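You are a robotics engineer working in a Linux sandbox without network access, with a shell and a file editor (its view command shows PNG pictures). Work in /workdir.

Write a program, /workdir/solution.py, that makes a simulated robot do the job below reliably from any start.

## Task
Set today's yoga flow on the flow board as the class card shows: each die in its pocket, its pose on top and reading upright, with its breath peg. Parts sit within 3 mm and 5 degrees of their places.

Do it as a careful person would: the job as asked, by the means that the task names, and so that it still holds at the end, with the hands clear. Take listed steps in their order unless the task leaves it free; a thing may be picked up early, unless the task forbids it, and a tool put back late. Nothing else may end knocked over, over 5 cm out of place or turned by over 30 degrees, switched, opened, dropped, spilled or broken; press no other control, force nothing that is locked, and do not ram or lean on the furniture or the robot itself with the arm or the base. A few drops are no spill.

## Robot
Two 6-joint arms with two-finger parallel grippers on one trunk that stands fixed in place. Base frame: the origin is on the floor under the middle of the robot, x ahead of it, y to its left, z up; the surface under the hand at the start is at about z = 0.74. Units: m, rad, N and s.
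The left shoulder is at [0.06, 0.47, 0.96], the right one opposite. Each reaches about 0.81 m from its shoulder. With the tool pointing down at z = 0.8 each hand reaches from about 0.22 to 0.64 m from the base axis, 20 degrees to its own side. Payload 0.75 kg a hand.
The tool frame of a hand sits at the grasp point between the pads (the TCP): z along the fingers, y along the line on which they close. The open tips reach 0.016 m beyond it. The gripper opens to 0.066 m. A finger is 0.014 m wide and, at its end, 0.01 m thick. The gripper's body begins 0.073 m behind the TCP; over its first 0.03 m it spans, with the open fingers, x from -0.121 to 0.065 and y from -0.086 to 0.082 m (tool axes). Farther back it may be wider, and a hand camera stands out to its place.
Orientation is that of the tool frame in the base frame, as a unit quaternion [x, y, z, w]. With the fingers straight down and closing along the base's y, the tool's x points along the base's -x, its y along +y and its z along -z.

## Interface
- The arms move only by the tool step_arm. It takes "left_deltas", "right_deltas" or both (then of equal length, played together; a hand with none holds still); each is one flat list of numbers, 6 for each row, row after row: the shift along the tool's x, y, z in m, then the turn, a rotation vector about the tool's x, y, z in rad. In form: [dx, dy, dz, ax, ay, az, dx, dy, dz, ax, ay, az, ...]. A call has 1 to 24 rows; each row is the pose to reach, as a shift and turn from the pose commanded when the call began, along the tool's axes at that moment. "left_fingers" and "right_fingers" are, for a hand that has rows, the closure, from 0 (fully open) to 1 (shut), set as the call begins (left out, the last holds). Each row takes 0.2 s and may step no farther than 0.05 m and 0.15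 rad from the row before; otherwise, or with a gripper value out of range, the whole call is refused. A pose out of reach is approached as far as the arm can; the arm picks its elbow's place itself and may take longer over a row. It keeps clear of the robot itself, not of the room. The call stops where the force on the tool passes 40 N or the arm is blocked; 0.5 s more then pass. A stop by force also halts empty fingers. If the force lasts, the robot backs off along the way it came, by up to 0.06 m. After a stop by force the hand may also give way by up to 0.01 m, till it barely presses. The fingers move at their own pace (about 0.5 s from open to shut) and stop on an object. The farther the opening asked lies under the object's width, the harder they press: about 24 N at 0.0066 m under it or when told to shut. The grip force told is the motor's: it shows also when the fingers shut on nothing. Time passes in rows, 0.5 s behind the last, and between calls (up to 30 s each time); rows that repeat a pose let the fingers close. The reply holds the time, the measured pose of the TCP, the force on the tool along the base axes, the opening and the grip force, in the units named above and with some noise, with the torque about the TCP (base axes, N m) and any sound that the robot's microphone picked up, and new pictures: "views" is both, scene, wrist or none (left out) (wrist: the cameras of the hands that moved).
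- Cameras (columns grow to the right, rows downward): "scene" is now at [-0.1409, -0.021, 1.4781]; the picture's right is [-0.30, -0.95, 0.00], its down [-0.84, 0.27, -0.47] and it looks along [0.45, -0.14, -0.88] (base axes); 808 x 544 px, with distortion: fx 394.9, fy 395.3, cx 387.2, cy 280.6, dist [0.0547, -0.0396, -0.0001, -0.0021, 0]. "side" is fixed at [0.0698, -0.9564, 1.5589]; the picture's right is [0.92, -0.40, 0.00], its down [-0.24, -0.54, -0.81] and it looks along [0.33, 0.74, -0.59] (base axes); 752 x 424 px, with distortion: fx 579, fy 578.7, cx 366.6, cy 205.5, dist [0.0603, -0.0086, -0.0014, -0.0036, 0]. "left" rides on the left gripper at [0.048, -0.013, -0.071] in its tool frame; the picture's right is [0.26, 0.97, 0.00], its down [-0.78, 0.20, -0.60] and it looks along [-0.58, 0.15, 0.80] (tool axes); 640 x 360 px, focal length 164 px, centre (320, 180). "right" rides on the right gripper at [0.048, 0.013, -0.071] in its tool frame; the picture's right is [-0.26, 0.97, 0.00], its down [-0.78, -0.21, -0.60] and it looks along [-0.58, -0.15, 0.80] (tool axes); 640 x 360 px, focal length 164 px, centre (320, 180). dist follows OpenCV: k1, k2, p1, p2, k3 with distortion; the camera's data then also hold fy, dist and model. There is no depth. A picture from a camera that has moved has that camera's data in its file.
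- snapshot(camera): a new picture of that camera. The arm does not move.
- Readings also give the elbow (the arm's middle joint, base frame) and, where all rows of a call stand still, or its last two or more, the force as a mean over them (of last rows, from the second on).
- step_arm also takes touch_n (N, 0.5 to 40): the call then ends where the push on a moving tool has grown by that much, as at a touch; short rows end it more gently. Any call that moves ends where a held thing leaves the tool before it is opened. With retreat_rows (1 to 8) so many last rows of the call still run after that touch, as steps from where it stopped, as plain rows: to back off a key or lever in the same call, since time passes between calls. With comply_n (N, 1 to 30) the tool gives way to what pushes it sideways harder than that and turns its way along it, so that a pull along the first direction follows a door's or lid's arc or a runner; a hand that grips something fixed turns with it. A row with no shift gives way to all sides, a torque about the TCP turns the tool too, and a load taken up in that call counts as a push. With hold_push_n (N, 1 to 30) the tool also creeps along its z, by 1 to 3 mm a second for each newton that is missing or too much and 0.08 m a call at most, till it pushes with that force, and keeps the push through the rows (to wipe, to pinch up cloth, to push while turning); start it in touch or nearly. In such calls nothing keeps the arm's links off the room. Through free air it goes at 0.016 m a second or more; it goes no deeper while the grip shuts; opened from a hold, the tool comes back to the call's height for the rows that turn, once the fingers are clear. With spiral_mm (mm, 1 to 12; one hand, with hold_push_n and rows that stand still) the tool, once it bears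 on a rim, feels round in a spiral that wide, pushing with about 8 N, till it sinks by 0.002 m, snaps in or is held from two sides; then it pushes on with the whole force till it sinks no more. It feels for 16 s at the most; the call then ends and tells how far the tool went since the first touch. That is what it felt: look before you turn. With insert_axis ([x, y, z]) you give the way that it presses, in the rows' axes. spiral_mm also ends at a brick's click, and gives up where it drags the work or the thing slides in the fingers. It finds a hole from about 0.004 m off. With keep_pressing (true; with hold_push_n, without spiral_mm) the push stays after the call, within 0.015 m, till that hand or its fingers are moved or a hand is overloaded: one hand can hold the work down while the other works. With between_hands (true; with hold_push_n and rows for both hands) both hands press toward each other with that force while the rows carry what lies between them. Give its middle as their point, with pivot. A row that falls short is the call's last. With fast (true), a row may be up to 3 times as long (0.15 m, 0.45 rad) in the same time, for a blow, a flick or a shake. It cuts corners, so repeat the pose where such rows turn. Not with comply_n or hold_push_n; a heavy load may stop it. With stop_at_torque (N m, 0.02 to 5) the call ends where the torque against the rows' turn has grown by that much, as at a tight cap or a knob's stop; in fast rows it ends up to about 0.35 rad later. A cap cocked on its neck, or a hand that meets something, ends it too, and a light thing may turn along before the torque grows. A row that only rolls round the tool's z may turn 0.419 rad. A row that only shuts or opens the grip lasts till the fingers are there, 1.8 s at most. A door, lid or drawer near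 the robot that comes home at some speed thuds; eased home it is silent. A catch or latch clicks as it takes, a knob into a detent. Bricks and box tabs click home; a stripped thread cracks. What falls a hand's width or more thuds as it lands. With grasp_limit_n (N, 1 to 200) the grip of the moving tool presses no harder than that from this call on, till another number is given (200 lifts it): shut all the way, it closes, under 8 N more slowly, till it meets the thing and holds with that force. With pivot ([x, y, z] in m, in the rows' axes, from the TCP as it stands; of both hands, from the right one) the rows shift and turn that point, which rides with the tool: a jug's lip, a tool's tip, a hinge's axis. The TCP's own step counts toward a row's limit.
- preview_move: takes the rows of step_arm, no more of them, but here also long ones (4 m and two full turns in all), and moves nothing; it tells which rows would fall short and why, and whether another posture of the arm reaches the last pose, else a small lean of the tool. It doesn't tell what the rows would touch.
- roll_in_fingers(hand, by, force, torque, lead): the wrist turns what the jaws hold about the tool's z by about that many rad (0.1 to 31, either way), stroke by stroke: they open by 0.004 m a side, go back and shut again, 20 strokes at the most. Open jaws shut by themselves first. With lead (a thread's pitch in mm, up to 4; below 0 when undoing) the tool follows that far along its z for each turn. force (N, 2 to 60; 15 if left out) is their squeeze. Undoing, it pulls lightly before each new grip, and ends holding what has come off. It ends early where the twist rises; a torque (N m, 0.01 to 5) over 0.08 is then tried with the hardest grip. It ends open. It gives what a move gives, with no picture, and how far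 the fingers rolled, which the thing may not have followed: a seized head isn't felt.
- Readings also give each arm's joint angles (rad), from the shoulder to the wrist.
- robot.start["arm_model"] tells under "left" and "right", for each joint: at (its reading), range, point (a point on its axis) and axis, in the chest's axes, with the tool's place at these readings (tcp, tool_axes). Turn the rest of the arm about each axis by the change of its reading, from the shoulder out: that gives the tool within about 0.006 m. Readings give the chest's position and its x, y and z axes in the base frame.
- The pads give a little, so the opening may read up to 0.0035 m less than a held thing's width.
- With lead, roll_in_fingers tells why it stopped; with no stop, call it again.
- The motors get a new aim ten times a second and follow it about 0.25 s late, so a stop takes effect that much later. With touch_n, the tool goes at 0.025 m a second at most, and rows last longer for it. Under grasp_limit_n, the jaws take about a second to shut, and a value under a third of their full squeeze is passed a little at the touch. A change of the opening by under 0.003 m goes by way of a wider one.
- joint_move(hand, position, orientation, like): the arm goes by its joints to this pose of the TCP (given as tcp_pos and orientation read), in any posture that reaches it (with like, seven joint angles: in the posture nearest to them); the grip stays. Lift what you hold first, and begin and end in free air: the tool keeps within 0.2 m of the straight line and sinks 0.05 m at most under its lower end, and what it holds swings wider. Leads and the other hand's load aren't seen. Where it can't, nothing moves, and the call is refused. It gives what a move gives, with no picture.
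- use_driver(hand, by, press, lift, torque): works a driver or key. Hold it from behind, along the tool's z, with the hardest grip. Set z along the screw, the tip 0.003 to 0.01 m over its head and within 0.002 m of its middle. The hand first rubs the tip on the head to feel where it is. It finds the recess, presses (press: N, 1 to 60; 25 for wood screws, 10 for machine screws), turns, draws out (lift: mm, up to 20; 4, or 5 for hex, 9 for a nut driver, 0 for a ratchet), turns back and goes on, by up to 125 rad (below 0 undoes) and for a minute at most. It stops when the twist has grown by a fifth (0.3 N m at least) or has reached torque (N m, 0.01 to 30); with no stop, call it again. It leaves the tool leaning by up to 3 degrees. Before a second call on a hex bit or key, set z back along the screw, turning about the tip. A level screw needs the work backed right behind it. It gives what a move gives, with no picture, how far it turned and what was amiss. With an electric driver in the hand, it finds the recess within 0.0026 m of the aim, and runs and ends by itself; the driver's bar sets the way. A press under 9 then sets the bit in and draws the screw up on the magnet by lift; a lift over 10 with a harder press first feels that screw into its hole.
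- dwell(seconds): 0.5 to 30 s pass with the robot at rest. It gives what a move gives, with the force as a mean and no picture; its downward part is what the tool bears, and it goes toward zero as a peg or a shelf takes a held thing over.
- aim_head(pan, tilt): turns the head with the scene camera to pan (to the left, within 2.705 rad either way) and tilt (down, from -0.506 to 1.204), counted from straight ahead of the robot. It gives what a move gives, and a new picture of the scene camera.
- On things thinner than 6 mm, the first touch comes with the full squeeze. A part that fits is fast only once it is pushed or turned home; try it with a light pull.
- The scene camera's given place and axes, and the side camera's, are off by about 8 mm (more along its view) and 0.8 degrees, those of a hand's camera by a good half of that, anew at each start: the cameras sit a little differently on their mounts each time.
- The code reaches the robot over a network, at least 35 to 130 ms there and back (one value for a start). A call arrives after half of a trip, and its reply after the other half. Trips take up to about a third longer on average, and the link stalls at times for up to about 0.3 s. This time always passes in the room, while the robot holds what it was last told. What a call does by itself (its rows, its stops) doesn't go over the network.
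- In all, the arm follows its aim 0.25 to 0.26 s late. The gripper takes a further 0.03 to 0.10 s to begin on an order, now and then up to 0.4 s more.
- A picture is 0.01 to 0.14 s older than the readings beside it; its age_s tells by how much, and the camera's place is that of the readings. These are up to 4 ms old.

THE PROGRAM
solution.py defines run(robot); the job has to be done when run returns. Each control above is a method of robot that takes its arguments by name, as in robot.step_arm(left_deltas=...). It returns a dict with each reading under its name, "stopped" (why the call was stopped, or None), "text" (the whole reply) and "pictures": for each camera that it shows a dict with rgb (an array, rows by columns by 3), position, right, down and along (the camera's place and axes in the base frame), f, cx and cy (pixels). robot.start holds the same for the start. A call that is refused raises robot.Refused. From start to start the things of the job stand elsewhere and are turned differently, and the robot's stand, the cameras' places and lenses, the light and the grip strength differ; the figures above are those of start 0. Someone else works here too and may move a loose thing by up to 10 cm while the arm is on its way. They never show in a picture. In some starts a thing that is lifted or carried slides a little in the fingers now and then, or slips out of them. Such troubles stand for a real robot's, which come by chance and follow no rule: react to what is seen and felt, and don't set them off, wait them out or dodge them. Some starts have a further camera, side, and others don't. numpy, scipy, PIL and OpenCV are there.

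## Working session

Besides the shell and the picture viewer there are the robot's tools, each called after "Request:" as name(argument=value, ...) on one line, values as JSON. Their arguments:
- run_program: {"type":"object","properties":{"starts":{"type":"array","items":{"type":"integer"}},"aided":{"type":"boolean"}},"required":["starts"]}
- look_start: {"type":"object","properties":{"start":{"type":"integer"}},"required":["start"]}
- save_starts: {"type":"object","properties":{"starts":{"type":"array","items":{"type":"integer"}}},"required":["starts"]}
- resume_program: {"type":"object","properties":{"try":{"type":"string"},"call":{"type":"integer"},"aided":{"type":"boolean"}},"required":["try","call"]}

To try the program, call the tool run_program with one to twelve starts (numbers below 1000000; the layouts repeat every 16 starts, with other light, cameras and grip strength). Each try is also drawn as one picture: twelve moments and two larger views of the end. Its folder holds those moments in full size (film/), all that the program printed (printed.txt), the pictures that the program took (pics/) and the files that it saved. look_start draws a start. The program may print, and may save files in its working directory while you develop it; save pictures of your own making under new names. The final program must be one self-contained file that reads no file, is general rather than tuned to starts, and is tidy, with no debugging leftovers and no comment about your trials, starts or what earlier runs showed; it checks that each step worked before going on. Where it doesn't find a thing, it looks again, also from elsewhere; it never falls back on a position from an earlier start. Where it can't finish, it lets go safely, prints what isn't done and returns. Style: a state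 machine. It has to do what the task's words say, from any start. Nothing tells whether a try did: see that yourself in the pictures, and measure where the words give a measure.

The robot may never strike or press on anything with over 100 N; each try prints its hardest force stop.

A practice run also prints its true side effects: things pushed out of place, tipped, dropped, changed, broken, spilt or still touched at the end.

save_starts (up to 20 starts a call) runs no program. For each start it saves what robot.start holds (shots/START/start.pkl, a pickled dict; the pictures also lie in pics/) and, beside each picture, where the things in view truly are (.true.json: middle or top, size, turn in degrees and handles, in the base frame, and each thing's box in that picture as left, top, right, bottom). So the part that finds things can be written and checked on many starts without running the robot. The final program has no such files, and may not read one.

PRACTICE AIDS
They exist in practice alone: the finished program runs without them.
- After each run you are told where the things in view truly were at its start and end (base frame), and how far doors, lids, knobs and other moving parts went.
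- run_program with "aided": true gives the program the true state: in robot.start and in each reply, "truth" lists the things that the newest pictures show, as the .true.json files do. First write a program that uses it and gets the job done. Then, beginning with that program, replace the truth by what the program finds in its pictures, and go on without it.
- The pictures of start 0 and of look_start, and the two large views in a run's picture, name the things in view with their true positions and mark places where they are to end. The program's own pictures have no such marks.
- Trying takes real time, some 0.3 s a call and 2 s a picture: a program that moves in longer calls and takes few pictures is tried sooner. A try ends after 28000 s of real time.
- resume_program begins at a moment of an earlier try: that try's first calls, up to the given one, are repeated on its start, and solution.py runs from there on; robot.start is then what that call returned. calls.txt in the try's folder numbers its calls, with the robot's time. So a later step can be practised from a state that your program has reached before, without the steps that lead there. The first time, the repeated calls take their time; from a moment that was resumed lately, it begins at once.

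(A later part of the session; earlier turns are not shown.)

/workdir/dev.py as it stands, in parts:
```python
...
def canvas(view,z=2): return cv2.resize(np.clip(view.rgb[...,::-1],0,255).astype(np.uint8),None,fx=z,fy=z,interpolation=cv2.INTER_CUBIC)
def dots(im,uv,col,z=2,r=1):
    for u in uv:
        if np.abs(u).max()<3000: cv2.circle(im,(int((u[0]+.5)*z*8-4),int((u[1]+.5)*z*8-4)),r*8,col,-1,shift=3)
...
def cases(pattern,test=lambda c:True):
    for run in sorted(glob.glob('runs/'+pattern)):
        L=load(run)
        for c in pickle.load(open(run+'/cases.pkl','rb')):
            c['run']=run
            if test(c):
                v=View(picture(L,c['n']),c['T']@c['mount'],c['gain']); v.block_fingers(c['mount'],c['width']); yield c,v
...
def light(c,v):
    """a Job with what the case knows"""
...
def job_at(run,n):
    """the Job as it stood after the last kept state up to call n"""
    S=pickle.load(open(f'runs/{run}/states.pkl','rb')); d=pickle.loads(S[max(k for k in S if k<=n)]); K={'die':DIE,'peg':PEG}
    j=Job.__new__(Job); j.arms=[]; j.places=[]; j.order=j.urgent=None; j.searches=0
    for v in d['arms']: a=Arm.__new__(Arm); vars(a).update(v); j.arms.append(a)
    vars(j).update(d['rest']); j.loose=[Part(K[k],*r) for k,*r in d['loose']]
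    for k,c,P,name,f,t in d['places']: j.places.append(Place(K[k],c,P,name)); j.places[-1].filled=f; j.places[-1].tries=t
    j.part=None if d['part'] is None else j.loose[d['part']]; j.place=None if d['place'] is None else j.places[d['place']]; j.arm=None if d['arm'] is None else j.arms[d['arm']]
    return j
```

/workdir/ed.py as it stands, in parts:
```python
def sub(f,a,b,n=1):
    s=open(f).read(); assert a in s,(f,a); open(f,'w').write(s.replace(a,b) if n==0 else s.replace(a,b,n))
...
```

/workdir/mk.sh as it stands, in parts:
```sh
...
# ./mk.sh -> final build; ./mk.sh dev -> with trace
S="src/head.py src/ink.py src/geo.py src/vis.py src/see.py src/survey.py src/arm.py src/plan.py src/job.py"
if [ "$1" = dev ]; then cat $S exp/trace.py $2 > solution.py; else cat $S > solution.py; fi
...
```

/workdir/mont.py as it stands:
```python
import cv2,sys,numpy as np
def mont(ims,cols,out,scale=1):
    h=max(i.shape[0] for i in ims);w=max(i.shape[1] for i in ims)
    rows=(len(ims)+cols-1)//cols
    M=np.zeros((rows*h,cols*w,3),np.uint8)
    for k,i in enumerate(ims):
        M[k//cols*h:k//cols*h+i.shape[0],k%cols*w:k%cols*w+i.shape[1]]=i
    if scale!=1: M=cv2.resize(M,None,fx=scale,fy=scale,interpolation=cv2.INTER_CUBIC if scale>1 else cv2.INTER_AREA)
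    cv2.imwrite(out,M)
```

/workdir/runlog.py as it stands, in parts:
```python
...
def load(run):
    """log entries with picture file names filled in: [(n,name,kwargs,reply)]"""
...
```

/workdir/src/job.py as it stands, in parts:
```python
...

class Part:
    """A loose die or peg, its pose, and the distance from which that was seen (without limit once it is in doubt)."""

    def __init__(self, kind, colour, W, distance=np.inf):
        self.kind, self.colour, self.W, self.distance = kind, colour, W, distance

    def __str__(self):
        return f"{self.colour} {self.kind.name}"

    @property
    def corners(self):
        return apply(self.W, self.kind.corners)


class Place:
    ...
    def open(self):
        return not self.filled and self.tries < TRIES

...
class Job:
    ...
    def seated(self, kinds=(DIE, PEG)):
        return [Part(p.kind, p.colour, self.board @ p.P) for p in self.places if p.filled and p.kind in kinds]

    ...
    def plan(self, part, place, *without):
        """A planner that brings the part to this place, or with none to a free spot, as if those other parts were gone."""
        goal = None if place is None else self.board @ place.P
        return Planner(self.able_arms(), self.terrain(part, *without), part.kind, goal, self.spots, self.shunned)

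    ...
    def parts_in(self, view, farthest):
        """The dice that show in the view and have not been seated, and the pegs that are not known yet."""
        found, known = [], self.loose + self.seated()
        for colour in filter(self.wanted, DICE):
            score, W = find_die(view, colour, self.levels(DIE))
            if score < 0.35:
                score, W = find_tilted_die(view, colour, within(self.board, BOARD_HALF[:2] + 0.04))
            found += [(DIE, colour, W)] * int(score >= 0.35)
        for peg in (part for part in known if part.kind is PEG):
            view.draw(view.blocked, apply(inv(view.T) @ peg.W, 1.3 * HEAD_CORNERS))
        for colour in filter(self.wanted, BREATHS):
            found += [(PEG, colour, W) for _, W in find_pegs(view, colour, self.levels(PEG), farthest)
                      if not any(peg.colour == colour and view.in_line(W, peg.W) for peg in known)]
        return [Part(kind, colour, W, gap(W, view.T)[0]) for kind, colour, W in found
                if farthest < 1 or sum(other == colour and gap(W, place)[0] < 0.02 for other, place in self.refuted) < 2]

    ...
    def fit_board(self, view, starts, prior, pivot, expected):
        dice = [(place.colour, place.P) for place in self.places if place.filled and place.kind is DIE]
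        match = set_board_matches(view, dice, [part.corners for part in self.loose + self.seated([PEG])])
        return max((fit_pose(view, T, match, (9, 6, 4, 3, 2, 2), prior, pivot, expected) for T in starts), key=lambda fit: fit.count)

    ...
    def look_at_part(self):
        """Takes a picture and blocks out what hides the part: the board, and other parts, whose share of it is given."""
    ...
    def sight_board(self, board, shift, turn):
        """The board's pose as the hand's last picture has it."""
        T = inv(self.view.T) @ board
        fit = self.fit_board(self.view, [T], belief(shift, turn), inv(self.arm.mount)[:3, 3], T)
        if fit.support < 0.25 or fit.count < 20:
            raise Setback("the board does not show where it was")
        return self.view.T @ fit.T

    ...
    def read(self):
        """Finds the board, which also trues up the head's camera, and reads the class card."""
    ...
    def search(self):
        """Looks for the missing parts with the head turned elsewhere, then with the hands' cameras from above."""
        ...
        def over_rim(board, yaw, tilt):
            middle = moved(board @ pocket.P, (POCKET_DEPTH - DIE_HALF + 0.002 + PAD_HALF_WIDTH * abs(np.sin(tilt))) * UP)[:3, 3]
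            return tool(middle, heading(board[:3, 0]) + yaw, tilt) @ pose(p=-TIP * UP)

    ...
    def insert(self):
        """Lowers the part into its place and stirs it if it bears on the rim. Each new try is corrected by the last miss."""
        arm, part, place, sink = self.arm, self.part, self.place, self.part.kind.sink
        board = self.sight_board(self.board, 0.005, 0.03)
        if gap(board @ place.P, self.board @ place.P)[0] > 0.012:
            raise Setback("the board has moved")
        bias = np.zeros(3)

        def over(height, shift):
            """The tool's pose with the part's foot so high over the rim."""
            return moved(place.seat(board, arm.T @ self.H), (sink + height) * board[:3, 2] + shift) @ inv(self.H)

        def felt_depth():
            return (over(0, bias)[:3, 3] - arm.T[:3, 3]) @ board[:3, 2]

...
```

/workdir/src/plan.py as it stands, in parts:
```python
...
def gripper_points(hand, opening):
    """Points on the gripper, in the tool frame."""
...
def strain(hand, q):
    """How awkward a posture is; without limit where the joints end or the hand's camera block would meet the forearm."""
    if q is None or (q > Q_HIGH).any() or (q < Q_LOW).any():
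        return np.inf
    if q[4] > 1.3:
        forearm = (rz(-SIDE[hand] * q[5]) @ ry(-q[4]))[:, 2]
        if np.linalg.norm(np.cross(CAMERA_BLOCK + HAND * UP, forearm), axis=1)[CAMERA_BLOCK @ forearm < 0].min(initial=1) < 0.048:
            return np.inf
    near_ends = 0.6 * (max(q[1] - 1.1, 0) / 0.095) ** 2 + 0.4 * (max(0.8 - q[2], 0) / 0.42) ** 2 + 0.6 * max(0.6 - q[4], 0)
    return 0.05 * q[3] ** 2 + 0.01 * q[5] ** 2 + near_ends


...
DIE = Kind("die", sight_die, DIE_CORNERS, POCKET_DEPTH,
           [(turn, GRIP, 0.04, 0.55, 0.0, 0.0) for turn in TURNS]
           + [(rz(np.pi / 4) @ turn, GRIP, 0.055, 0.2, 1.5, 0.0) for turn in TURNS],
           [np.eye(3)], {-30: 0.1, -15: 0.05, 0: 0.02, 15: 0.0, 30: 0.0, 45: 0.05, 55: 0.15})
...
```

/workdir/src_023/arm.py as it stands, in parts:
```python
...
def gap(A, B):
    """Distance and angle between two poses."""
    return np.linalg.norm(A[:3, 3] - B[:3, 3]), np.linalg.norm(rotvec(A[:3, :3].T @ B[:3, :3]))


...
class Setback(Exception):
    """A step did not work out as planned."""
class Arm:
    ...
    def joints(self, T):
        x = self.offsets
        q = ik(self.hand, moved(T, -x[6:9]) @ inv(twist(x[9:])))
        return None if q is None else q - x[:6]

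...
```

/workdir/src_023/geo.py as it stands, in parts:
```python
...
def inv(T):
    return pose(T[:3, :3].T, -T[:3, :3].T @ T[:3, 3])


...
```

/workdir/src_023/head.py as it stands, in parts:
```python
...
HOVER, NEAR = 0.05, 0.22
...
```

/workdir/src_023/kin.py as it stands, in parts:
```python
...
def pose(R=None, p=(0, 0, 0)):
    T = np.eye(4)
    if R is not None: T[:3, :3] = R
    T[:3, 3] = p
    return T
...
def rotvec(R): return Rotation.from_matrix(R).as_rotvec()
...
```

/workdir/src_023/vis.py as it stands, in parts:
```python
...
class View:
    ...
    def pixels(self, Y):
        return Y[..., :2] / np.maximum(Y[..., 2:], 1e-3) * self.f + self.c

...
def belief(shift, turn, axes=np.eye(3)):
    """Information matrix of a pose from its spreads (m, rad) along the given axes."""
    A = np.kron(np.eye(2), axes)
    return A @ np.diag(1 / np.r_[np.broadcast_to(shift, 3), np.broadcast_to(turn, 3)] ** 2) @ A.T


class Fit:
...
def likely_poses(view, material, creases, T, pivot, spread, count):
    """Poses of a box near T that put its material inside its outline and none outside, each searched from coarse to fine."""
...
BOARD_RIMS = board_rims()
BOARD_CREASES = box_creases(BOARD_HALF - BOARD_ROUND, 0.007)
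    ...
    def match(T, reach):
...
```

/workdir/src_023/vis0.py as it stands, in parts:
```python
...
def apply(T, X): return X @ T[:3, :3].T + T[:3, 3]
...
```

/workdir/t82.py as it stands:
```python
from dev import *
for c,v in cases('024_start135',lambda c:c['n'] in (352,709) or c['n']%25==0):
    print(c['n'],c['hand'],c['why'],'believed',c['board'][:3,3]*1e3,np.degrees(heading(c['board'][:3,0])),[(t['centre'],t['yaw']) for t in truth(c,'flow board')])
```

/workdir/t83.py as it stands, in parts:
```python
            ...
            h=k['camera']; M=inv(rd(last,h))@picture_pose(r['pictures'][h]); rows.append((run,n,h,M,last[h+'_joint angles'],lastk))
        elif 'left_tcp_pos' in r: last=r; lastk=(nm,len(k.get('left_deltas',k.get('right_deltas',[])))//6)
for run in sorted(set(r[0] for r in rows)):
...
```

```bash
cd /workdir && cat > t84.py <<'E'
from dev import *
for c,v in cases('024_start135',lambda c:c['n'] in (352,709)):
    j=job_at('024_start135',c['n']); a=j.arms[0]; 
    print(c['n'],'card',j.card[:3,3]*1e3,j.card[:3,:3]*10)
    P=apply(c['T'],gripper_points('left',.04)); Q=apply(inv(j.card),P); m=(abs(Q[:,0])<.21)&(Q[:,1]>0)&(Q[:,1]<.3)
    print('nearest to card plane',Q[m][Q[m,2].argmin()]*1e3, 'tool pt',gripper_points('left',.04)[m][Q[m,2].argmin()]*1e3)
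    j=light(c,v); j.view=v; j.look_at_part(); T=inv(v.T)@j.board; pivot=inv(c['mount'])[:3,3]
    a.q=a.joints(c['T'])
    starts=likely_poses(v,'wood',BOARD_CREASES,T,pivot,np.diag(np.repeat((.01,.05),3)**2),6)
    f=j.fit_board(v,starts,belief(.03,.08),pivot,T)
    true=j.board@inv(f.T)@inv(c['mount']); print(f.support,f.count,'true tool minus believed',(true-c['T'])[:3,3]*1e3,np.degrees(rotvec((true@inv(c['T']))[:3,:3])))
    q=a.joints(true); print('dq',(q-a.q)*1e3 if q is not None else None, 'q',a.q*1e3)
L=load('runs/024_start135')
prev=None
for n,nm,k,r in L:
    if isinstance(r,str): continue
    for t in r.get('truth') or []:
        if 'card' in t['name']:
            s=(t['centre'],t['yaw'],t['tilt'])
            if s!=prev: print(n,t['name'],s); prev=s
E
python3 t84.py; grep -n "INSERT" runs/024_start135/trace.txt | cut -c1-200; grep -h -A1 "INSERT" runs/0{18,19,20,24}_*/trace.txt | grep -o "loc \[[^]]*\]" | tr -d 'loc[]' | awk '{d=sqrt($1*$1+$2*$2+$3*$3); print d}' | sort -n | awk '{a[NR]=$1} END{print NR,a[int(NR*.5)],a[int(NR*.9)],a[int(NR*.99)],a[NR]}'
```

```text
352 card [ 694.4  185.5  740. ] [[ -0.2   5.   -8.7]
 [-10.   -0.1   0.2]
 [  0.    8.7   5. ]]
nearest to card plane [  11.4  107.7   86.8] tool pt [ 40.  90. -69.]
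0.8888888888888888 72 true tool minus believed [ 3.9 -1.1  9.9] [-0.4 -1.8 -0.1]
dq [  1.1 -22.4  13.3  -5.4 -20.2 -10.2] q [  451.8  1123.3   535.7   483.7  1393.1 -1306.9]
709 card [ 694.4  185.5  740. ] [[ -0.2   5.   -8.7]
 [-10.   -0.1   0.2]
 [  0.    8.7   5. ]]
nearest to card plane [ 11.1  99.7  84.6] tool pt [ 40.  90. -69.]
0.7111111111111111 64 true tool minus believed [14.3 -8.2 22.8] [ 0.4 -3.1 -0.8]
dq None q [  450.3  1135.5   531.8   492.7  1404.4 -1304.6]
5 class card ([0.774, 0.183, 0.873], -91.0, 0)
20:carry #37 t=101 ->INSERT L(-5,32)@[ 565   43  787]
41:carry #59 t=148 ->INSERT R(24,30)@[504 -20 787]
62:carry #81 t=198 ->INSERT R(54,30)@[ 511   46  786]
79:carry #105 t=253 ->INSERT L(9,30)@[ 528  250  791]
111:carry #139 t=317 ->INSERT L(-4,15)@[ 588  245  787]
176:carry #260 t=597 ->INSERT R(-5,15)@[556 -93 785]
248:carry #352 t=787 ->INSERT L(-95,30)@[ 575  114  787]
285:carry #402 t=899 ->INSERT R(54,30)@[ 510   45  788]
316:carry #473 t=1054 ->INSERT R(144,-40)@[491 -82 785]
338:carry #534 t=1177 ->INSERT R(-5,15)@[555 -93 789]
372:carry #619 t=1353 ->INSERT R(-95,-27)@[561 -37 781]
415:carry #709 t=1523 ->INSERT L(-95,30)@[ 575  113  786]
428:carry #727 t=1563 ->INSERT L(85,-15)@[ 582  185  786]
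450:carry #793 t=1680 ->INSERT L(-5,29)@[ 520  184  791]
506:carry #902 t=1873 ->INSERT L(-5,30)@[ 572  110  786]
457 1.04881 2.14243 3.23728 4.55192
```

```bash
cd /workdir && cat > t85.py <<'E'
from dev import *
import re
rows=[]
for run in sorted(glob.glob('runs/01[89]_*')+glob.glob('runs/02[04]_*')):
    L={n:r for n,nm,k,r in load(run) if not isinstance(r,str) and 'left_joint angles' in r}
    T=open(run+'/trace.txt').read().split('\n')
    for a,b in zip(T,T[1:]):
        m=re.match(r'carry #(\d+) .*->INSERT ([LR])(\(.*?\))',a)
        if m:
            n=int(m[1]); h={'L':'left','R':'right'}[m[2]]; q=np.delete(L[max(k for k in L if k<=n)][h+'_joint angles'],2)
            e=re.search(r'loc \[(.*?)\]',b); e=np.array(e[1].split(),float) if e else np.full(3,np.nan)
            rows.append((q[2],run[5:],n,m[2]+m[3],q,e))
rows.sort(key=lambda r:r[0])
np.set_printoptions(precision=2,suppress=True,linewidth=200,sign=' ')
for r in rows[:45]: print(*r[1:])
print([r[1:4] for r in rows if np.isnan(r[5][0])])
E
python3 t85.py
```

```text
020_start142 384 L(90,-12) [ 0.69  1.13  0.47  0.15  1.36  2.27] [ 1.2 -2.2  3.8]
024_start135 709 L(-95,30) [ 0.45  1.14  0.52  0.49  1.41 -1.3 ] [ nan  nan  nan]
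024_start135 37 L(-5,32) [ 0.79  1.13  0.53 -0.38  1.2   0.78] [ 1.8  0.5 -0.8]
024_start135 352 L(-95,30) [ 0.45  1.12  0.53  0.48  1.4  -1.31] [ nan  nan  nan]
024_start143 146 L(88,-14) [ 0.34  1.1   0.55  0.2   1.48  1.89] [-0.5 -0.7  0.9]
019_start116 348 L(1,13) [ 0.39  1.07  0.56 -0.11  1.3   0.45] [-1.   0.3  0.9]
020_start142 210 L(90,-12) [ 0.69  1.08  0.56  0.16  1.28  2.25] [-1.9 -2.  -0.2]
024_start135 619 R(-95,-27) [ 0.61  1.11  0.58  0.4   1.15  2.19] [-0.1 -1.3  0.5]
019_start103 37 L(-4,31) [ 0.79  1.1   0.58 -0.38  1.16  0.8 ] [ 1.5  0.3 -0.1]
018_start83 55 L(-92,15) [ 0.37  1.07  0.59  0.32  1.41 -1.26] [-0.8 -0.2 -0.6]
019_start116 235 L(92,-15) [ 0.41  1.07  0.59  0.25  1.39  2.  ] [ 0.1  0.1  0.4]
018_start83 285 R(-2,30) [ 0.74  1.1   0.59 -0.43  1.16  0.91] [-0.7  1.3  1.6]
024_start135 727 L(85,-15) [ 0.4   1.06  0.61  0.26  1.49  1.85] [-0.2 -2.1 -0.3]
024_start135 402 R(54,30) [ 0.84  1.09  0.62  0.07  0.94 -0.13] [-0.5  0.6 -0.2]
024_start131 301 L(87,-15) [ 0.36  1.05  0.62  0.33  1.4   1.85] [ 0.2 -0.3  0.9]
020_start130 416 L(3,30) [ 0.76  1.09  0.62 -0.41  1.09  0.92] [ 0.1  1.2  1. ]
024_start143 465 R(42,31) [ 0.63  1.09  0.63  0.08  0.95 -0.17] [ 0.4 -0.3  0.8]
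018_start92 192 L(3,31) [ 0.7   1.08  0.63 -0.35  1.03  0.82] [ 0.5  0.5  1.5]
018_start82 337 L(3,30) [ 0.74  1.08  0.63 -0.37  1.08  0.87] [-0.6  1.2 -0.1]
019_start104 84 L(-5,31) [ 0.81  1.08  0.63 -0.36  1.02  0.81] [ 0.9  0.2  0.3]
024_start131 443 L(87,-15) [ 0.36  1.04  0.63  0.32  1.39  1.85] [-0.2 -0.3  0.6]
024_start164 293 L(3,15) [ 0.39  1.04  0.64 -0.11  1.23  0.48] [-0.2 -0.3  0.4]
024_start135 81 R(54,30) [ 0.84  1.07  0.65  0.07  0.93 -0.12] [-0.5  0.6  0.1]
019_start111 66 L(88,-13) [ 0.34  1.04  0.65  0.21  1.41  1.86] [ 0.  -2.2  0.9]
020_start129 618 L(-172,-30) [ 0.71  1.08  0.65 -0.43  1.07 -2.17] [-0.6  0.2  0.2]
020_start134 352 L(3,30) [ 0.85  1.06  0.65 -0.44  1.1   1.03] [ 0.7  0.4 -0.3]
018_start84 281 L(2,18) [ 0.39  1.03  0.65 -0.12  1.24  0.47] [ 0.2  0.8  0.4]
019_start107 267 L(-94,15) [ 0.32  1.02  0.66  0.28  1.41 -1.33] [-1.  -0.7 -0.3]
019_start103 186 R(85,15) [ 0.59  1.03  0.67  0.21  1.3  -0.91] [-2.3 -0.   0.6]
019_start100 148 L(2,1) [ 0.39  1.02  0.67 -0.01  1.46  0.45] [ 0.1 -0.2  0. ]
024_start143 352 L(-2,31) [ 0.72  1.06  0.67 -0.41  1.04  0.84] [-0.2 -0.4  0.6]
024_start148 454 L(-86,15) [ 0.42  1.02  0.67  0.23  1.32 -1.13] [-0.9 -0.5  0.7]
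020_start137 504 L(-96,-2) [ 0.38  1.01  0.68 -0.06  1.47 -1.3 ] [ 0.1 -0.5 -0.4]
019_start118 125 L(-86,29) [ 0.62  1.05  0.68  0.41  1.09 -1.02] [ 1.3 -0.9  0.2]
024_start148 538 L(3,16) [ 0.39  1.02  0.68 -0.12  1.21  0.48] [-0.   0.   0.8]
024_start138 421 L(-93,30) [ 0.29  1.05  0.68  0.57  1.3  -1.42] [-1.4  0.5 -0.9]
024_start135 260 R(-5,15) [ 0.72  1.02  0.69 -0.21  1.26  0.89] [-0.3  0.   0.6]
020_start137 416 R(54,40) [ 0.85  1.08  0.69  0.1   0.69 -0.19] [ 0.1  0.2  0.3]
018_start85 233 L(8,14) [ 0.7   1.01  0.7  -0.23  1.29  0.83] [ 0.9 -0.2  0.9]
019_start111 315 L(-1,31) [ 0.71  1.05  0.7  -0.41  1.02  0.84] [ 0.1  0.5 -0.4]
019_start103 58 R(40,30) [ 0.89  1.05  0.7  -0.12  0.9   0.27] [-0.6 -0.  -0.1]
020_start137 195 L(-95,-1) [ 0.38  1.    0.7  -0.06  1.47 -1.29] [ 0.8 -1.1  0.1]
018_start86 137 L(-85,30) [ 0.61  1.04  0.71  0.43  1.06 -1.05] [-0.2 -1.7  0.2]
019_start106 36 L(-94,30) [ 0.28  1.04  0.71  0.58  1.31 -1.43] [-0.9  0.  -1. ]
024_start131 401 R(87,45) [ 0.43  1.1   0.72  0.76  1.11 -1.39] [-1.  -0.2  0.4]
[('024_start135', 709, 'L(-95,30)'), ('024_start135', 352, 'L(-95,30)')]
```

```bash
cd /workdir && cat > t86.py <<'E'
from dev import *
out=[]
for c,v in cases('024_start135',lambda c:c['n'] in (352,709)):
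    j=light(c,v); j.view=v; j.look_at_part(); T=inv(v.T)@j.board; pivot=inv(c['mount'])[:3,3]
    starts=likely_poses(v,'wood',BOARD_CREASES,T,pivot,np.diag(np.repeat((.01,.05),3)**2),6)
    f=j.fit_board(v,starts,belief(.03,.08),pivot,T)
    im=canvas(v)
    for C,col in ((inv(v.T),(255,0,0)),(f.T@inv(j.board),(0,0,255))):
        for p in j.loose+j.seated():
            if p is not j.part: dots(im,v.pixels(apply(C,p.corners[:56:1 if p.kind is DIE else 4])),col,r=2)
        dots(im,v.pixels(apply(C@j.board,BOARD_RIMS[0])),col)
    out.append(im[:420])
cv2.imwrite('v/a.png',np.vstack(out))
L=load('runs/024_start135')
np.set_printoptions(precision=3,suppress=True,linewidth=200)
for n,nm,k,r in L:
    if n in (351,708): print(np.reshape(k['left_deltas'],(-1,6)))
E
python3 t86.py
```

```text
[[ 0.001 -0.001  0.002  0.004 -0.001  0.   ]
 [ 0.017  0.02   0.005 -0.014  0.01  -0.086]
 [ 0.026  0.041 -0.002 -0.055  0.023 -0.162]
 [ 0.035  0.061 -0.01  -0.098  0.033 -0.238]
 [ 0.043  0.08  -0.018 -0.142  0.039 -0.314]
 [ 0.051  0.096 -0.026 -0.186  0.042 -0.39 ]
 [ 0.059  0.111 -0.033 -0.232  0.041 -0.466]
 [ 0.066  0.124 -0.041 -0.278  0.036 -0.542]
 [ 0.073  0.136 -0.049 -0.325  0.028 -0.617]]
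[[ 0.002 -0.002  0.003 -0.     0.002 -0.003]
 [ 0.013  0.021  0.006 -0.008  0.005 -0.065]
 [ 0.018  0.045 -0.    -0.037  0.012 -0.114]
 [ 0.024  0.067 -0.006 -0.066  0.018 -0.163]
 [ 0.029  0.087 -0.013 -0.095  0.022 -0.213]
 [ 0.035  0.106 -0.019 -0.125  0.026 -0.264]
 [ 0.04   0.122 -0.025 -0.156  0.029 -0.315]
 [ 0.046  0.137 -0.031 -0.187  0.03  -0.366]
 [ 0.052  0.15  -0.037 -0.219  0.031 -0.418]
 [ 0.057  0.161 -0.043 -0.252  0.03  -0.471]]
```

View /workdir/v/a.png

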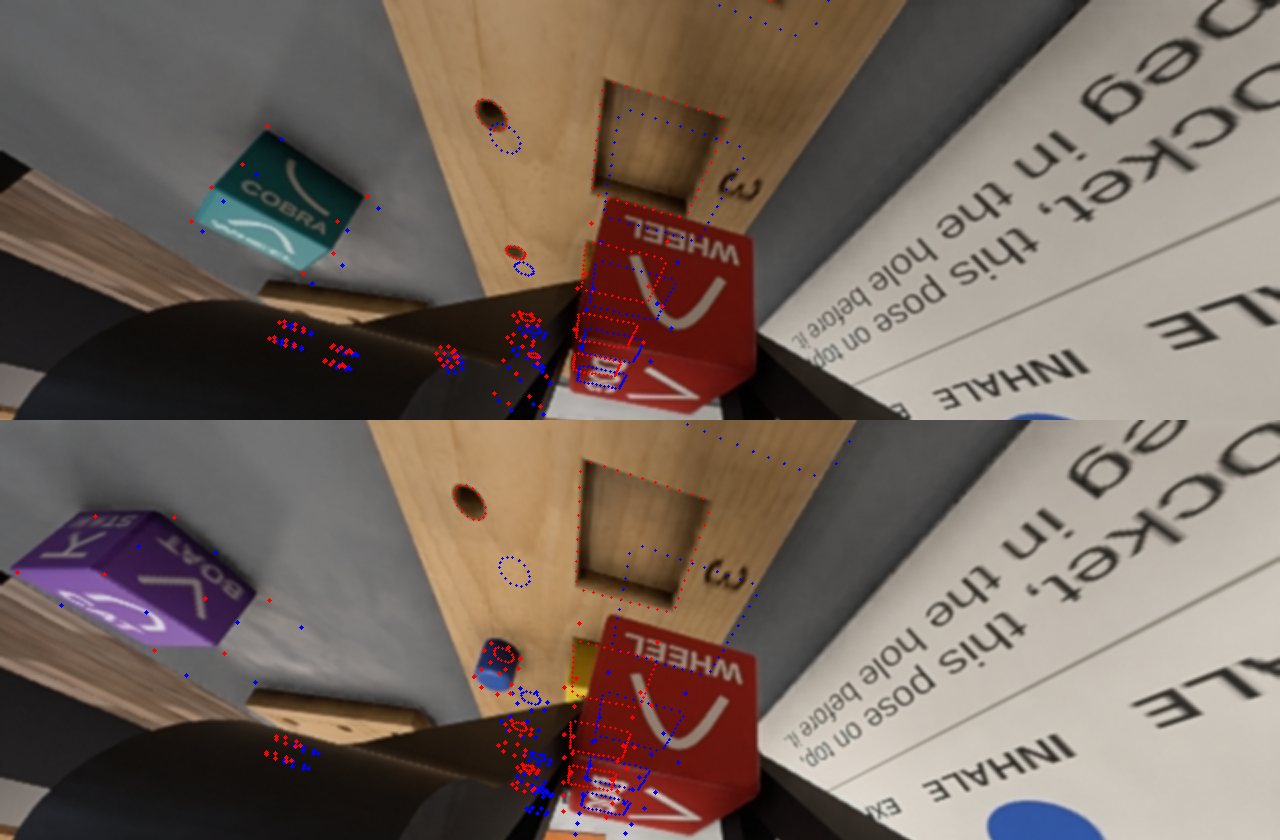

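```bash
cd /workdir && cat ed.py; grep -n -i "gre\|pocket 1" runs/024_start148/trace.txt | cut -c1-200 | tail -40; cat runs/024_start148/printed.txt; cat t79.py; cat exp/drop.py
```

```text
def sub(f,a,b,n=1):
    s=open(f).read(); assert a in s,(f,a); open(f,'w').write(s.replace(a,b) if n==0 else s.replace(a,b,n))
def between(f,a,b,new):
    s=open(f).read(); i=s.index(a); j=s.index(b,i) if b else len(s); open(f,'w').write(s[:i]+new+s[j:])
2:survey #4 t=10 ->CALIBRATE gre pur red yel tea bla blu blu blu ora ora ora board [ 617.8  207.7] 92.9 spots 7
42:survey #59 t=148 ->CHOOSE gre pur red yel bla blu blu blu ora ora ora board [ 617.8  207.7] 92.9 spots 8
49:survey #70 t=184 ->CHOOSE gre pur red yel bla blu blu blu ora ora ora board [ 617.8  207.7] 92.9 spots 7
69:survey #91 t=232 ->CHOOSE gre pur red yel bla blu blu blu ora ora board [ 617.8  207.7] 92.9 spots 7
100:survey #124 t=300 ->CHOOSE gre pur red yel blu blu blu ora ora board [ 617.8  207.7] 92.9 spots 8
124:survey #157 t=388 ->CHOOSE gre pur red yel blu blu blu ora ora_ board [ 617.8  207.7] 92.9 spots 9
133:survey #174 t=430 ->CHOOSE gre pur red yel blu blu blu ora ora_ board [ 617.8  207.7] 92.9 spots 8
159:survey #200 t=490 ->CHOOSE gre pur red yel blu blu blu ora_ board [ 617.8  207.7] 92.9 spots 9
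179:survey #220 t=530 ->CHOOSE gre pur red blu blu blu ora_ board [ 617.8  207.7] 92.9 spots 9
205:survey #254 t=619 ->CHOOSE gre pur red blu blu blu ora board [ 617.8  207.7] 92.9 spots 9
218:survey #272 t=674 ->CHOOSE gre pur red blu blu blu board [ 617.8  207.7] 92.9 spots 9
230:survey #291 t=731 ->CHOOSE gre pur red blu blu blu ora_ board [ 617.8  207.7] 92.9 spots 9
261:survey #330 t=821 ->CHOOSE gre pur red blu blu blu_ ora_ board [ 617.8  207.7] 92.9 spots 9
274:survey #344 t=865 ->CHOOSE gre pur red blu blu blu_ ora_ board [ 617.8  207.7] 92.9 spots 9
305:survey #380 t=956 ->CHOOSE gre pur red blu blu_ ora_ board [ 617.8  207.7] 92.9 spots 9
306:choose #380 t=956 ->APPROACH =========== pocket 1 green at [ 380.3   46.5  759.9]
324:    DROP 402 green die at [ 598.4   36.9  848.3]
329:choose #410 t=1025 ->SEARCH =========== pocket 1 green at [ 350.3  142.3  812.7]
353:survey #443 t=1113 ->CHOOSE pur red blu blu_ ora_ gre board [ 617.8  207.7] 92.9 spots 9
374:survey #466 t=1164 ->CHOOSE pur blu blu_ ora_ gre board [ 617.8  207.7] 92.9 spots 9
406:survey #503 t=1250 ->CHOOSE pur blu_ ora_ gre board [ 617.8  207.7] 92.9 spots 9
449:survey #551 t=1360 ->CHOOSE pur ora_ gre board [ 618.7  208. ] 92.5 spots 9
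459:survey #561 t=1388 ->CHOOSE pur ora_ gre board [ 618.7  208. ] 92.5 spots 9
480:survey #583 t=1437 ->CHOOSE ora_ gre board [ 618.7  208. ] 92.5 spots 9
481:choose #583 t=1437 ->CHOOSE =========== hole 6 green at [ 623.6   32.3  776. ]
482:choose #583 t=1437 ->UNBLOCK =========== hole 6 green at [ 623.6   32.3  776. ]
483:unblock #583 t=1437 ->CHOOSE =========== pocket 1 green at [ 623.6   32.3  776. ]
484:choose #583 t=1437 ->CHOOSE =========== hole 6 green at [ 623.6   32.3  776. ]
485:choose #583 t=1437 ->UNBLOCK =========== hole 6 green at [ 623.6   32.3  776. ]
486:unblock #583 t=1437 ->CHOOSE =========== hole 3 green at [ 623.6   32.3  776. ]
487:choose #583 t=1437 ->FINISH =========== hole 6 green at [ 623.6   32.3  776. ]
APPROACH: the orange peg is not where it was
CARRY: dropped on purpose
INSERT: dropped on purpose
CARRY: dropped on purpose
GRASP: the red die is not in the fingers
INSERT: dropped on purpose
CARRY: dropped on purpose
CARRY: dropped on purpose
CARRY: dropped on purpose
GRASP: the purple die is not in the fingers
There is no way to bring the green die to pocket 1.
There is no way to bring the orange peg to hole 3.
Not done: pocket 1, hole 3
VERDICT [(1, 'green pose die'), (3, 'orange breath peg')]
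calls 584 t 1459.7 real 1930 cpu 382
from dev import *
for n in (169,628):
    j=job_at('020_start133',n)
    p=[p for p in j.loose if p.colour=='orange' and p.W[0,3]>.6][0]
    print(n,p.W[:3,3]*1e3,p.W[:3,2]*10,p.distance, apply(inv(j.board),p.W[:3,3])*1e3)
    pl=[q for q in j.places if q.name=='hole 3'][0]
    others=[o for o in j.loose+j.seated() if o is not p]
    for wo in ([],others):
        P=j.plan(p,pl,*wo); print(P.pick(p.W)[0])
        for h,t,G in PEG.grasps(p.W):
            for a in j.arms:
                c=P.cost(a,G,h)
                if c<np.inf: print('   ',a.hand,h,np.degrees(PEG.tilts[t]),c,P.held[j.arms.index(a),h,t])

# ---- practice only: let parts fall at random moments
import os
DROPS=[0]; _send=Arm.send; JOB=[]
_init=Job.__init__
def _i2(j,r):
    _init(j,r); JOB.append(j); j.rng=np.random.default_rng(int(abs(r.start['left_tcp_pos'][0])*1e6)+int(time.time())//600)
Job.__init__=_i2
def _send2(a,aims,opening=None,**k):
    j=JOB[0] if JOB else None
    f=sys._getframe(1); names=[]
    while f: names.append(f.f_code.co_name); f=f.f_back
    if j and j.H is not None and opening is None and DROPS[0]<MAXDROPS and 'recover' not in names and 'let_go' not in names:
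        p=PDROP['insert'] if 'insert' in names else PDROP['carry'] if 'carry' in names else PDROP['other']
        if j.rng.random()<p:
            DROPS[0]+=1; n=len(aims); cut=int(n*(j.rng.random() if 'carry' not in names else j.rng.random()**.4))
            if cut: _send(a,aims[:cut])
            say('    DROP',j.robot.n,j.part,'at',mm((a.T@j.H)[:3,3]))
            _send(a,(list(aims[cut:])+[aims[-1]]*2)[:2] if 'carry' in names else [a.aim]*2,a.width+.007)
            _send(a,[a.aim]*3,0.0)
            raise Setback('dropped on purpose')
    _send(a,aims,opening,**k)
Arm.send=_send2
MAXDROPS=7; PDROP=dict(insert=.07,carry=.22,other=.04)
```

```bash
cd /workdir && cp -r src src_024 && grep -n "distance\b" src/job.py src/survey.py exp/trace.py dev.py | cut -c1-190; grep -n "NEAR" src/*.py | cut -c1-170; cat src/survey.py
```

```text
src/job.py:14:    """A loose die or peg, its pose, and the distance from which that was seen (without limit once it is in doubt)."""
src/job.py:16:    def __init__(self, kind, colour, W, distance=np.inf):
src/job.py:17:        self.kind, self.colour, self.W, self.distance = kind, colour, W, distance
src/job.py:214:            part.distance = np.inf
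src/job.py:218:        part.distance = gap(part.W, view.T)[0]
src/job.py:282:        known, self.loose = [part for part in self.loose if part.distance < 2 * NEAR], []
src/job.py:405:                excess = regret[i] + (3 if cost == np.inf and part.distance > NEAR else max(cost - step[i] - overturn - ease, -0.1 * ease))
src/job.py:467:        G, part.distance = over_rim(self.sight_board(self.board, 0.005, 0.03), *lean), np.inf
src/job.py:524:        part.distance = np.inf
exp/trace.py:84:        loose=[(p.kind.name,p.colour,p.W,p.distance) for p in j.loose],places=[(p.kind.name,p.colour,p.P,p.name,p.filled,p.tries) for p in j.places],
src/head.py:50:HOVER, NEAR = 0.05, 0.22
src/job.py:282:        known, self.loose = [part for part in self.loose if part.distance < 2 * NEAR], []
src/job.py:359:                    yield arm.look(), 2 * NEAR
src/job.py:405:                excess = regret[i] + (3 if cost == np.inf and part.distance > NEAR else max(cost - step[i] - overturn - ease, -0.1 * ease))
src/see.py:279:            for R, height, handicap in peg_attitudes(floor, view.T[2, 3] < TABLE + NEAR):
src/vis.py:21:    parts = [cv2.remap(image, part, None, cv2.INTER_LINEAR, borderMode=cv2.BORDER_REPLICATE)
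src/vis0.py:15:    out = [cv2.remap(img, part, None, cv2.INTER_LINEAR, borderMode=cv2.BORDER_REPLICATE) for part in np.array_split(flat, len(flat)//30000+1)]


# ---------------------------------------------------------------- the table from above

def table_gain(view):
    """Gains of the colour channels that make the bare table neutral grey."""
    uv = view.project(grid(np.arange(0.3, 0.62, 0.01), np.arange(-0.3, 0.38, 0.01), [TABLE]))
    rgb = sample(view.rgb, uv[view.clear(uv)]) + 1
    plain = (np.abs(rgb / rgb.sum(1, keepdims=True) - 1 / 3).max(1) < 0.07) & (rgb.mean(1) > 45)
    return GREY / np.median(rgb[plain] if plain.sum() > 20 else rgb, 0)


def top_view(view, picture, z):
    """A grid of level points at height z over the work area, and the picture's values there."""
    xs, ys = (np.arange(low - 0.05, high + 0.1, 0.005) for low, high in WORK_AREA.T)
    points = grid(xs, ys, [z]).reshape(len(xs), len(ys), 3)
    uv = view.project(points)
    return points, sample(picture, uv) * view.clear(uv)


def corners_of(half):
    """Corners of a box whose frame lies in the middle of its top."""
    return grid((-half[0], half[0]), (-half[1], half[1]), (-2 * half[2], 0))


def slab_guess(view, wood, half):
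    """Where a slab of this size shows best as wood with none round it: score and pose of its top."""
    points, plan = top_view(view, wood, TABLE + 2 * half[2])
    steps = np.arange(-50, 51) * 0.005
    best = (-1.0, None)
    for yaw in np.arange(60) * np.pi / 60:
        outside = (np.abs(grid(steps, steps) @ rz(yaw)[:2, :2]) - half[:2]).max(1).reshape(len(steps), -1)
        inside, ring = outside < 0, (outside > 0.002) & (outside < 0.03)
        _, score, _, (j, i) = cv2.minMaxLoc(cv2.filter2D(plan, -1, inside / inside.sum() - ring / ring.sum(), borderType=0))
        if score > best[0]:
            best = (score, pose(rz(yaw), points[i, j]))
    return best


def find_board(view, lean):
    """The fit of the board, for each way round that it may lie, the better first; `lean` is the doubt of the camera."""
    score, W = slab_guess(view, view.colour("wood"), BOARD_HALF)
    if score < 0.35:
        return []
    fits = []
    for turn in (0, np.pi):
        T = inv(view.T) @ W @ pose(rz(turn))
        prior = resting_belief(view, (0.02, 0.02, lean), (lean, lean, 0.1))
        fits.append(fit_pose(view, T, board_matches(view, view.blocked), (5, 4, 3, 2, 2), prior, T[:3, 3]))
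    return sorted(fits, key=lambda fit: -fit.count)


def find_woodwork(view, known):
    """The peg holder's pose (or None) and the outlines of any other wooden things, given the corners of the known things."""
    hidden = np.zeros_like(view.blocked)
    for corners in known:
        view.draw(hidden, apply(inv(view.T), corners))
    wood = view.colour("wood") * (1 - view.colour("orange")) * (cv2.dilate(hidden, np.ones((5, 5), np.uint8)) == 0)
    score, holder = slab_guess(view, wood, HOLDER_HALF)
    if score > 0.55:
        creases = box_creases(HOLDER_HALF - BOARD_ROUND, 0.005)
        creases[0] -= HOLDER_HALF[2] * UP
        T = inv(view.T) @ holder

        def match(T, reach):
            return colour_edges(view, T, *rounded_outline(creases, BOARD_ROUND, inv(T)[:3, 3]), reach, hidden, "wood")
        holder = view.T @ fit_pose(view, T, match, (5, 3, 2), resting_belief(view, (0.02, 0.02, 0.001), (0.003, 0.003, 0.1)), T[:3, 3]).T
        wood = wood * (view.draw(np.zeros_like(hidden), apply(inv(view.T) @ holder, corners_of(HOLDER_HALF * 1.1))) == 0)
    points, plan = top_view(view, wood, TABLE + 0.01)
    solid = cv2.morphologyEx(((plan > 0.5) & (points[..., 0] > 0.28)).astype(np.uint8), cv2.MORPH_CLOSE, np.ones((3, 3), np.uint8))
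    count, labels, stats, _ = cv2.connectedComponentsWithStats(cv2.morphologyEx(solid, cv2.MORPH_OPEN, np.ones((5, 5), np.uint8)))
    return holder if score > 0.55 else None, [points[labels == k] for k in range(1, count) if stats[k, cv2.CC_STAT_AREA] > 40]


def free_spots(view):
    """Places with plenty of bare table round them, the roomiest first."""
    level = view.rgb.mean(-1) / GREY
    points, plan = top_view(view, view.colour("grey") * ((level > 0.55) & (level < 1.5)), TABLE)
    room = cv2.distanceTransform(cv2.medianBlur((plan > 0.5).astype(np.uint8), 3), cv2.DIST_L2, 5) * 0.005
    room *= (points[..., 0] > 0.28) & (points[..., 0] < 0.5) & (points[..., 1] > -0.33) & (points[..., 1] < 0.42)
    spots = []
    while room.max() > 0.04 and len(spots) < 9:
        spots.append(points[np.unravel_index(room.argmax(), room.shape)])
        room *= np.linalg.norm(points - spots[-1], axis=-1) > 0.07
    return spots


# ---------------------------------------------------------------- the class card

def dot_row(view):
    """The six breath dots from left to right, as places and colours, or None."""
    height = TABLE + CARD_DOTS * np.cos(CARD_LEAN)
    dots = []
    for colour in BREATHS:
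        _, _, stats, middles = cv2.connectedComponentsWithStats(solid_patches(view, colour))
        for area, p in zip(stats[1:, cv2.CC_STAT_AREA], view.on_plane(middles[1:], height)):
            if 0.02 < np.sqrt(area) * apply(inv(view.T), p)[2] / view.f[0] < 0.045:
                dots.append((p, colour))
    places = np.array([p for p, _ in dots])
    for first in places:
        for last in places:
            if abs(np.linalg.norm(last - first) - (SLOTS - 1) * CARD_PITCH) < 0.025 and first[1] > last[1]:
                misses = np.linalg.norm(np.linspace(first, last, SLOTS)[:, None] - places, axis=-1)
                if misses.min(1).max() < 0.008:
                    return [dots[k] for k in misses.argmin(1)]
    return None


def read_card(view):
    """The card's pose (x to the right, y up its face from its foot) and for each slot the die, its face and the breath."""
    dots = dot_row(view)
    if dots is None:
        return None, None
    places = np.array([p for p, _ in dots])
    card = pose(rz(heading(places[-1] - places[0])) @ rx(np.pi / 2 - CARD_LEAN), places.mean(0)) @ pose(p=(0, -CARD_DOTS, 0))
    shifts = grid(*[np.linspace(-0.006, 0.006, 9)] * 2, [0])
    cells = np.c_[FACE_CELLS * CARD_SCALE + [0, CARD_TILES - CARD_DOTS], np.zeros(len(FACE_CELLS))] + shifts[:, None]
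    tiles = [view.project(place + cells @ card[:3, :3].T) for place in places]
    shares = [[0 if colour == "black" else sample(view.colour(colour), uv).mean() for colour in DICE] for uv in tiles]
    flow = []
    for uv, k, (_, breath) in zip(tiles, linear_sum_assignment(shares, maximize=True)[1], dots):
        colour = list(DICE)[k]
        level = normalised(ink_level(sample(view.rgb, uv), colour))
        scores = [(level @ normalised(printed(name, FACE_CELLS, 0.0015))).max() for name in DICE[colour]]
        if max(scores) < 0.7:
            return None, None
        flow.append((colour, FACE_POSE.index(int(np.argmax(scores))), breath))
    return card, flow
```

```bash
cd /workdir && python3 - <<'E'
from ed import *
J='src/job.py'
sub(J,'''class Part:
    """A loose die or peg, its pose, and the distance from which that was seen (without limit once it is in doubt)."""

    def __init__(self, kind, colour, W, distance=np.inf):
        self.kind, self.colour, self.W, self.distance = kind, colour, W, distance
''','''class Seen(enum.Enum):
    """How sure a part's pose is: seen by the head or in doubt, found by a hand's camera, or looked at on purpose."""
    AFAR, IN_PASSING, CLOSELY = range(3)


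class Part:
    """A loose die or peg and its pose."""

    def __init__(self, kind, colour, W, seen=Seen.AFAR):
        self.kind, self.colour, self.W, self.seen = kind, colour, W, seen
''')
sub(J,'''        return [Part(kind, colour, W, gap(W, view.T)[0]) for kind, colour, W in found
''','''        return [Part(kind, colour, W, Seen.IN_PASSING if gap(W, view.T)[0] < 2 * NEAR else Seen.AFAR) for kind, colour, W in found
''')
sub(J,'''            part.distance = np.inf
            self.refuted''','''            part.seen = Seen.AFAR
            self.refuted''')
sub(J,"        part.distance = gap(part.W, view.T)[0]\n","        part.seen = Seen.CLOSELY\n")
sub(J,"if part.distance < 2 * NEAR], []","if part.seen is not Seen.AFAR], []")
sub(J,"cost == np.inf and part.distance > NEAR else","cost == np.inf and part.seen is not Seen.CLOSELY else")
sub(J,"G, part.distance = over_rim(self.sight_board(self.board, 0.005, 0.03), *lean), np.inf","G, part.seen = over_rim(self.sight_board(self.board, 0.005, 0.03), *lean), Seen.AFAR")
sub(J,"        part.distance = np.inf\n        arm.glide","        part.seen = Seen.AFAR\n        arm.glide")
sub(J,'''        board = self.sight_board(self.board, 0.005, 0.03)
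        if gap(board @ place.P, self.board @ place.P)[0] > 0.012:
            raise Setback("the board has moved")
''','''        self.shunned.append((arm.hand, self.G))
        board = self.sight_board(self.board, 0.005, 0.03)
        if gap(board @ place.P, self.board @ place.P)[0] > 0.012:
            raise Setback("the board has moved")
        self.shunned.pop()
''')
sub('src/plan.py','''    near_ends = 0.6 * (max(q[1] - 1.1, 0) / 0.095) ** 2 + 0.4 * (max(0.8 - q[2], 0) / 0.42) ** 2 + 0.6 * max(0.6 - q[4], 0)
    return 0.05 * q[3] ** 2 + 0.01 * q[5] ** 2 + near_ends''','''    near_ends = 0.6 * (max(q[1] - 1.1, 0) / 0.095) ** 2 + 0.6 * max(0.6 - q[4], 0)
    stretch = 0.4 * (max(0.8 - q[2], 0) / 0.42) ** 2 + 6 * max(0.6 - q[2], 0)
    return 0.05 * q[3] ** 2 + 0.01 * q[5] ** 2 + near_ends + stretch''')
sub('exp/trace.py',"p.W,p.distance)","p.W,p.seen.value)")
sub('dev.py',"j.loose=[Part(K[k],*r) for k,*r in d['loose']]","j.loose=[Part(K[k],c,W,Seen(s) if isinstance(s,int) else Seen.CLOSELY if s<NEAR else Seen.AFAR) for k,c,W,s in d['loose']]")
E
grep -n "distance" src/job.py | cut -c1-150; ./mk.sh dev
```

```text
(no output)
```

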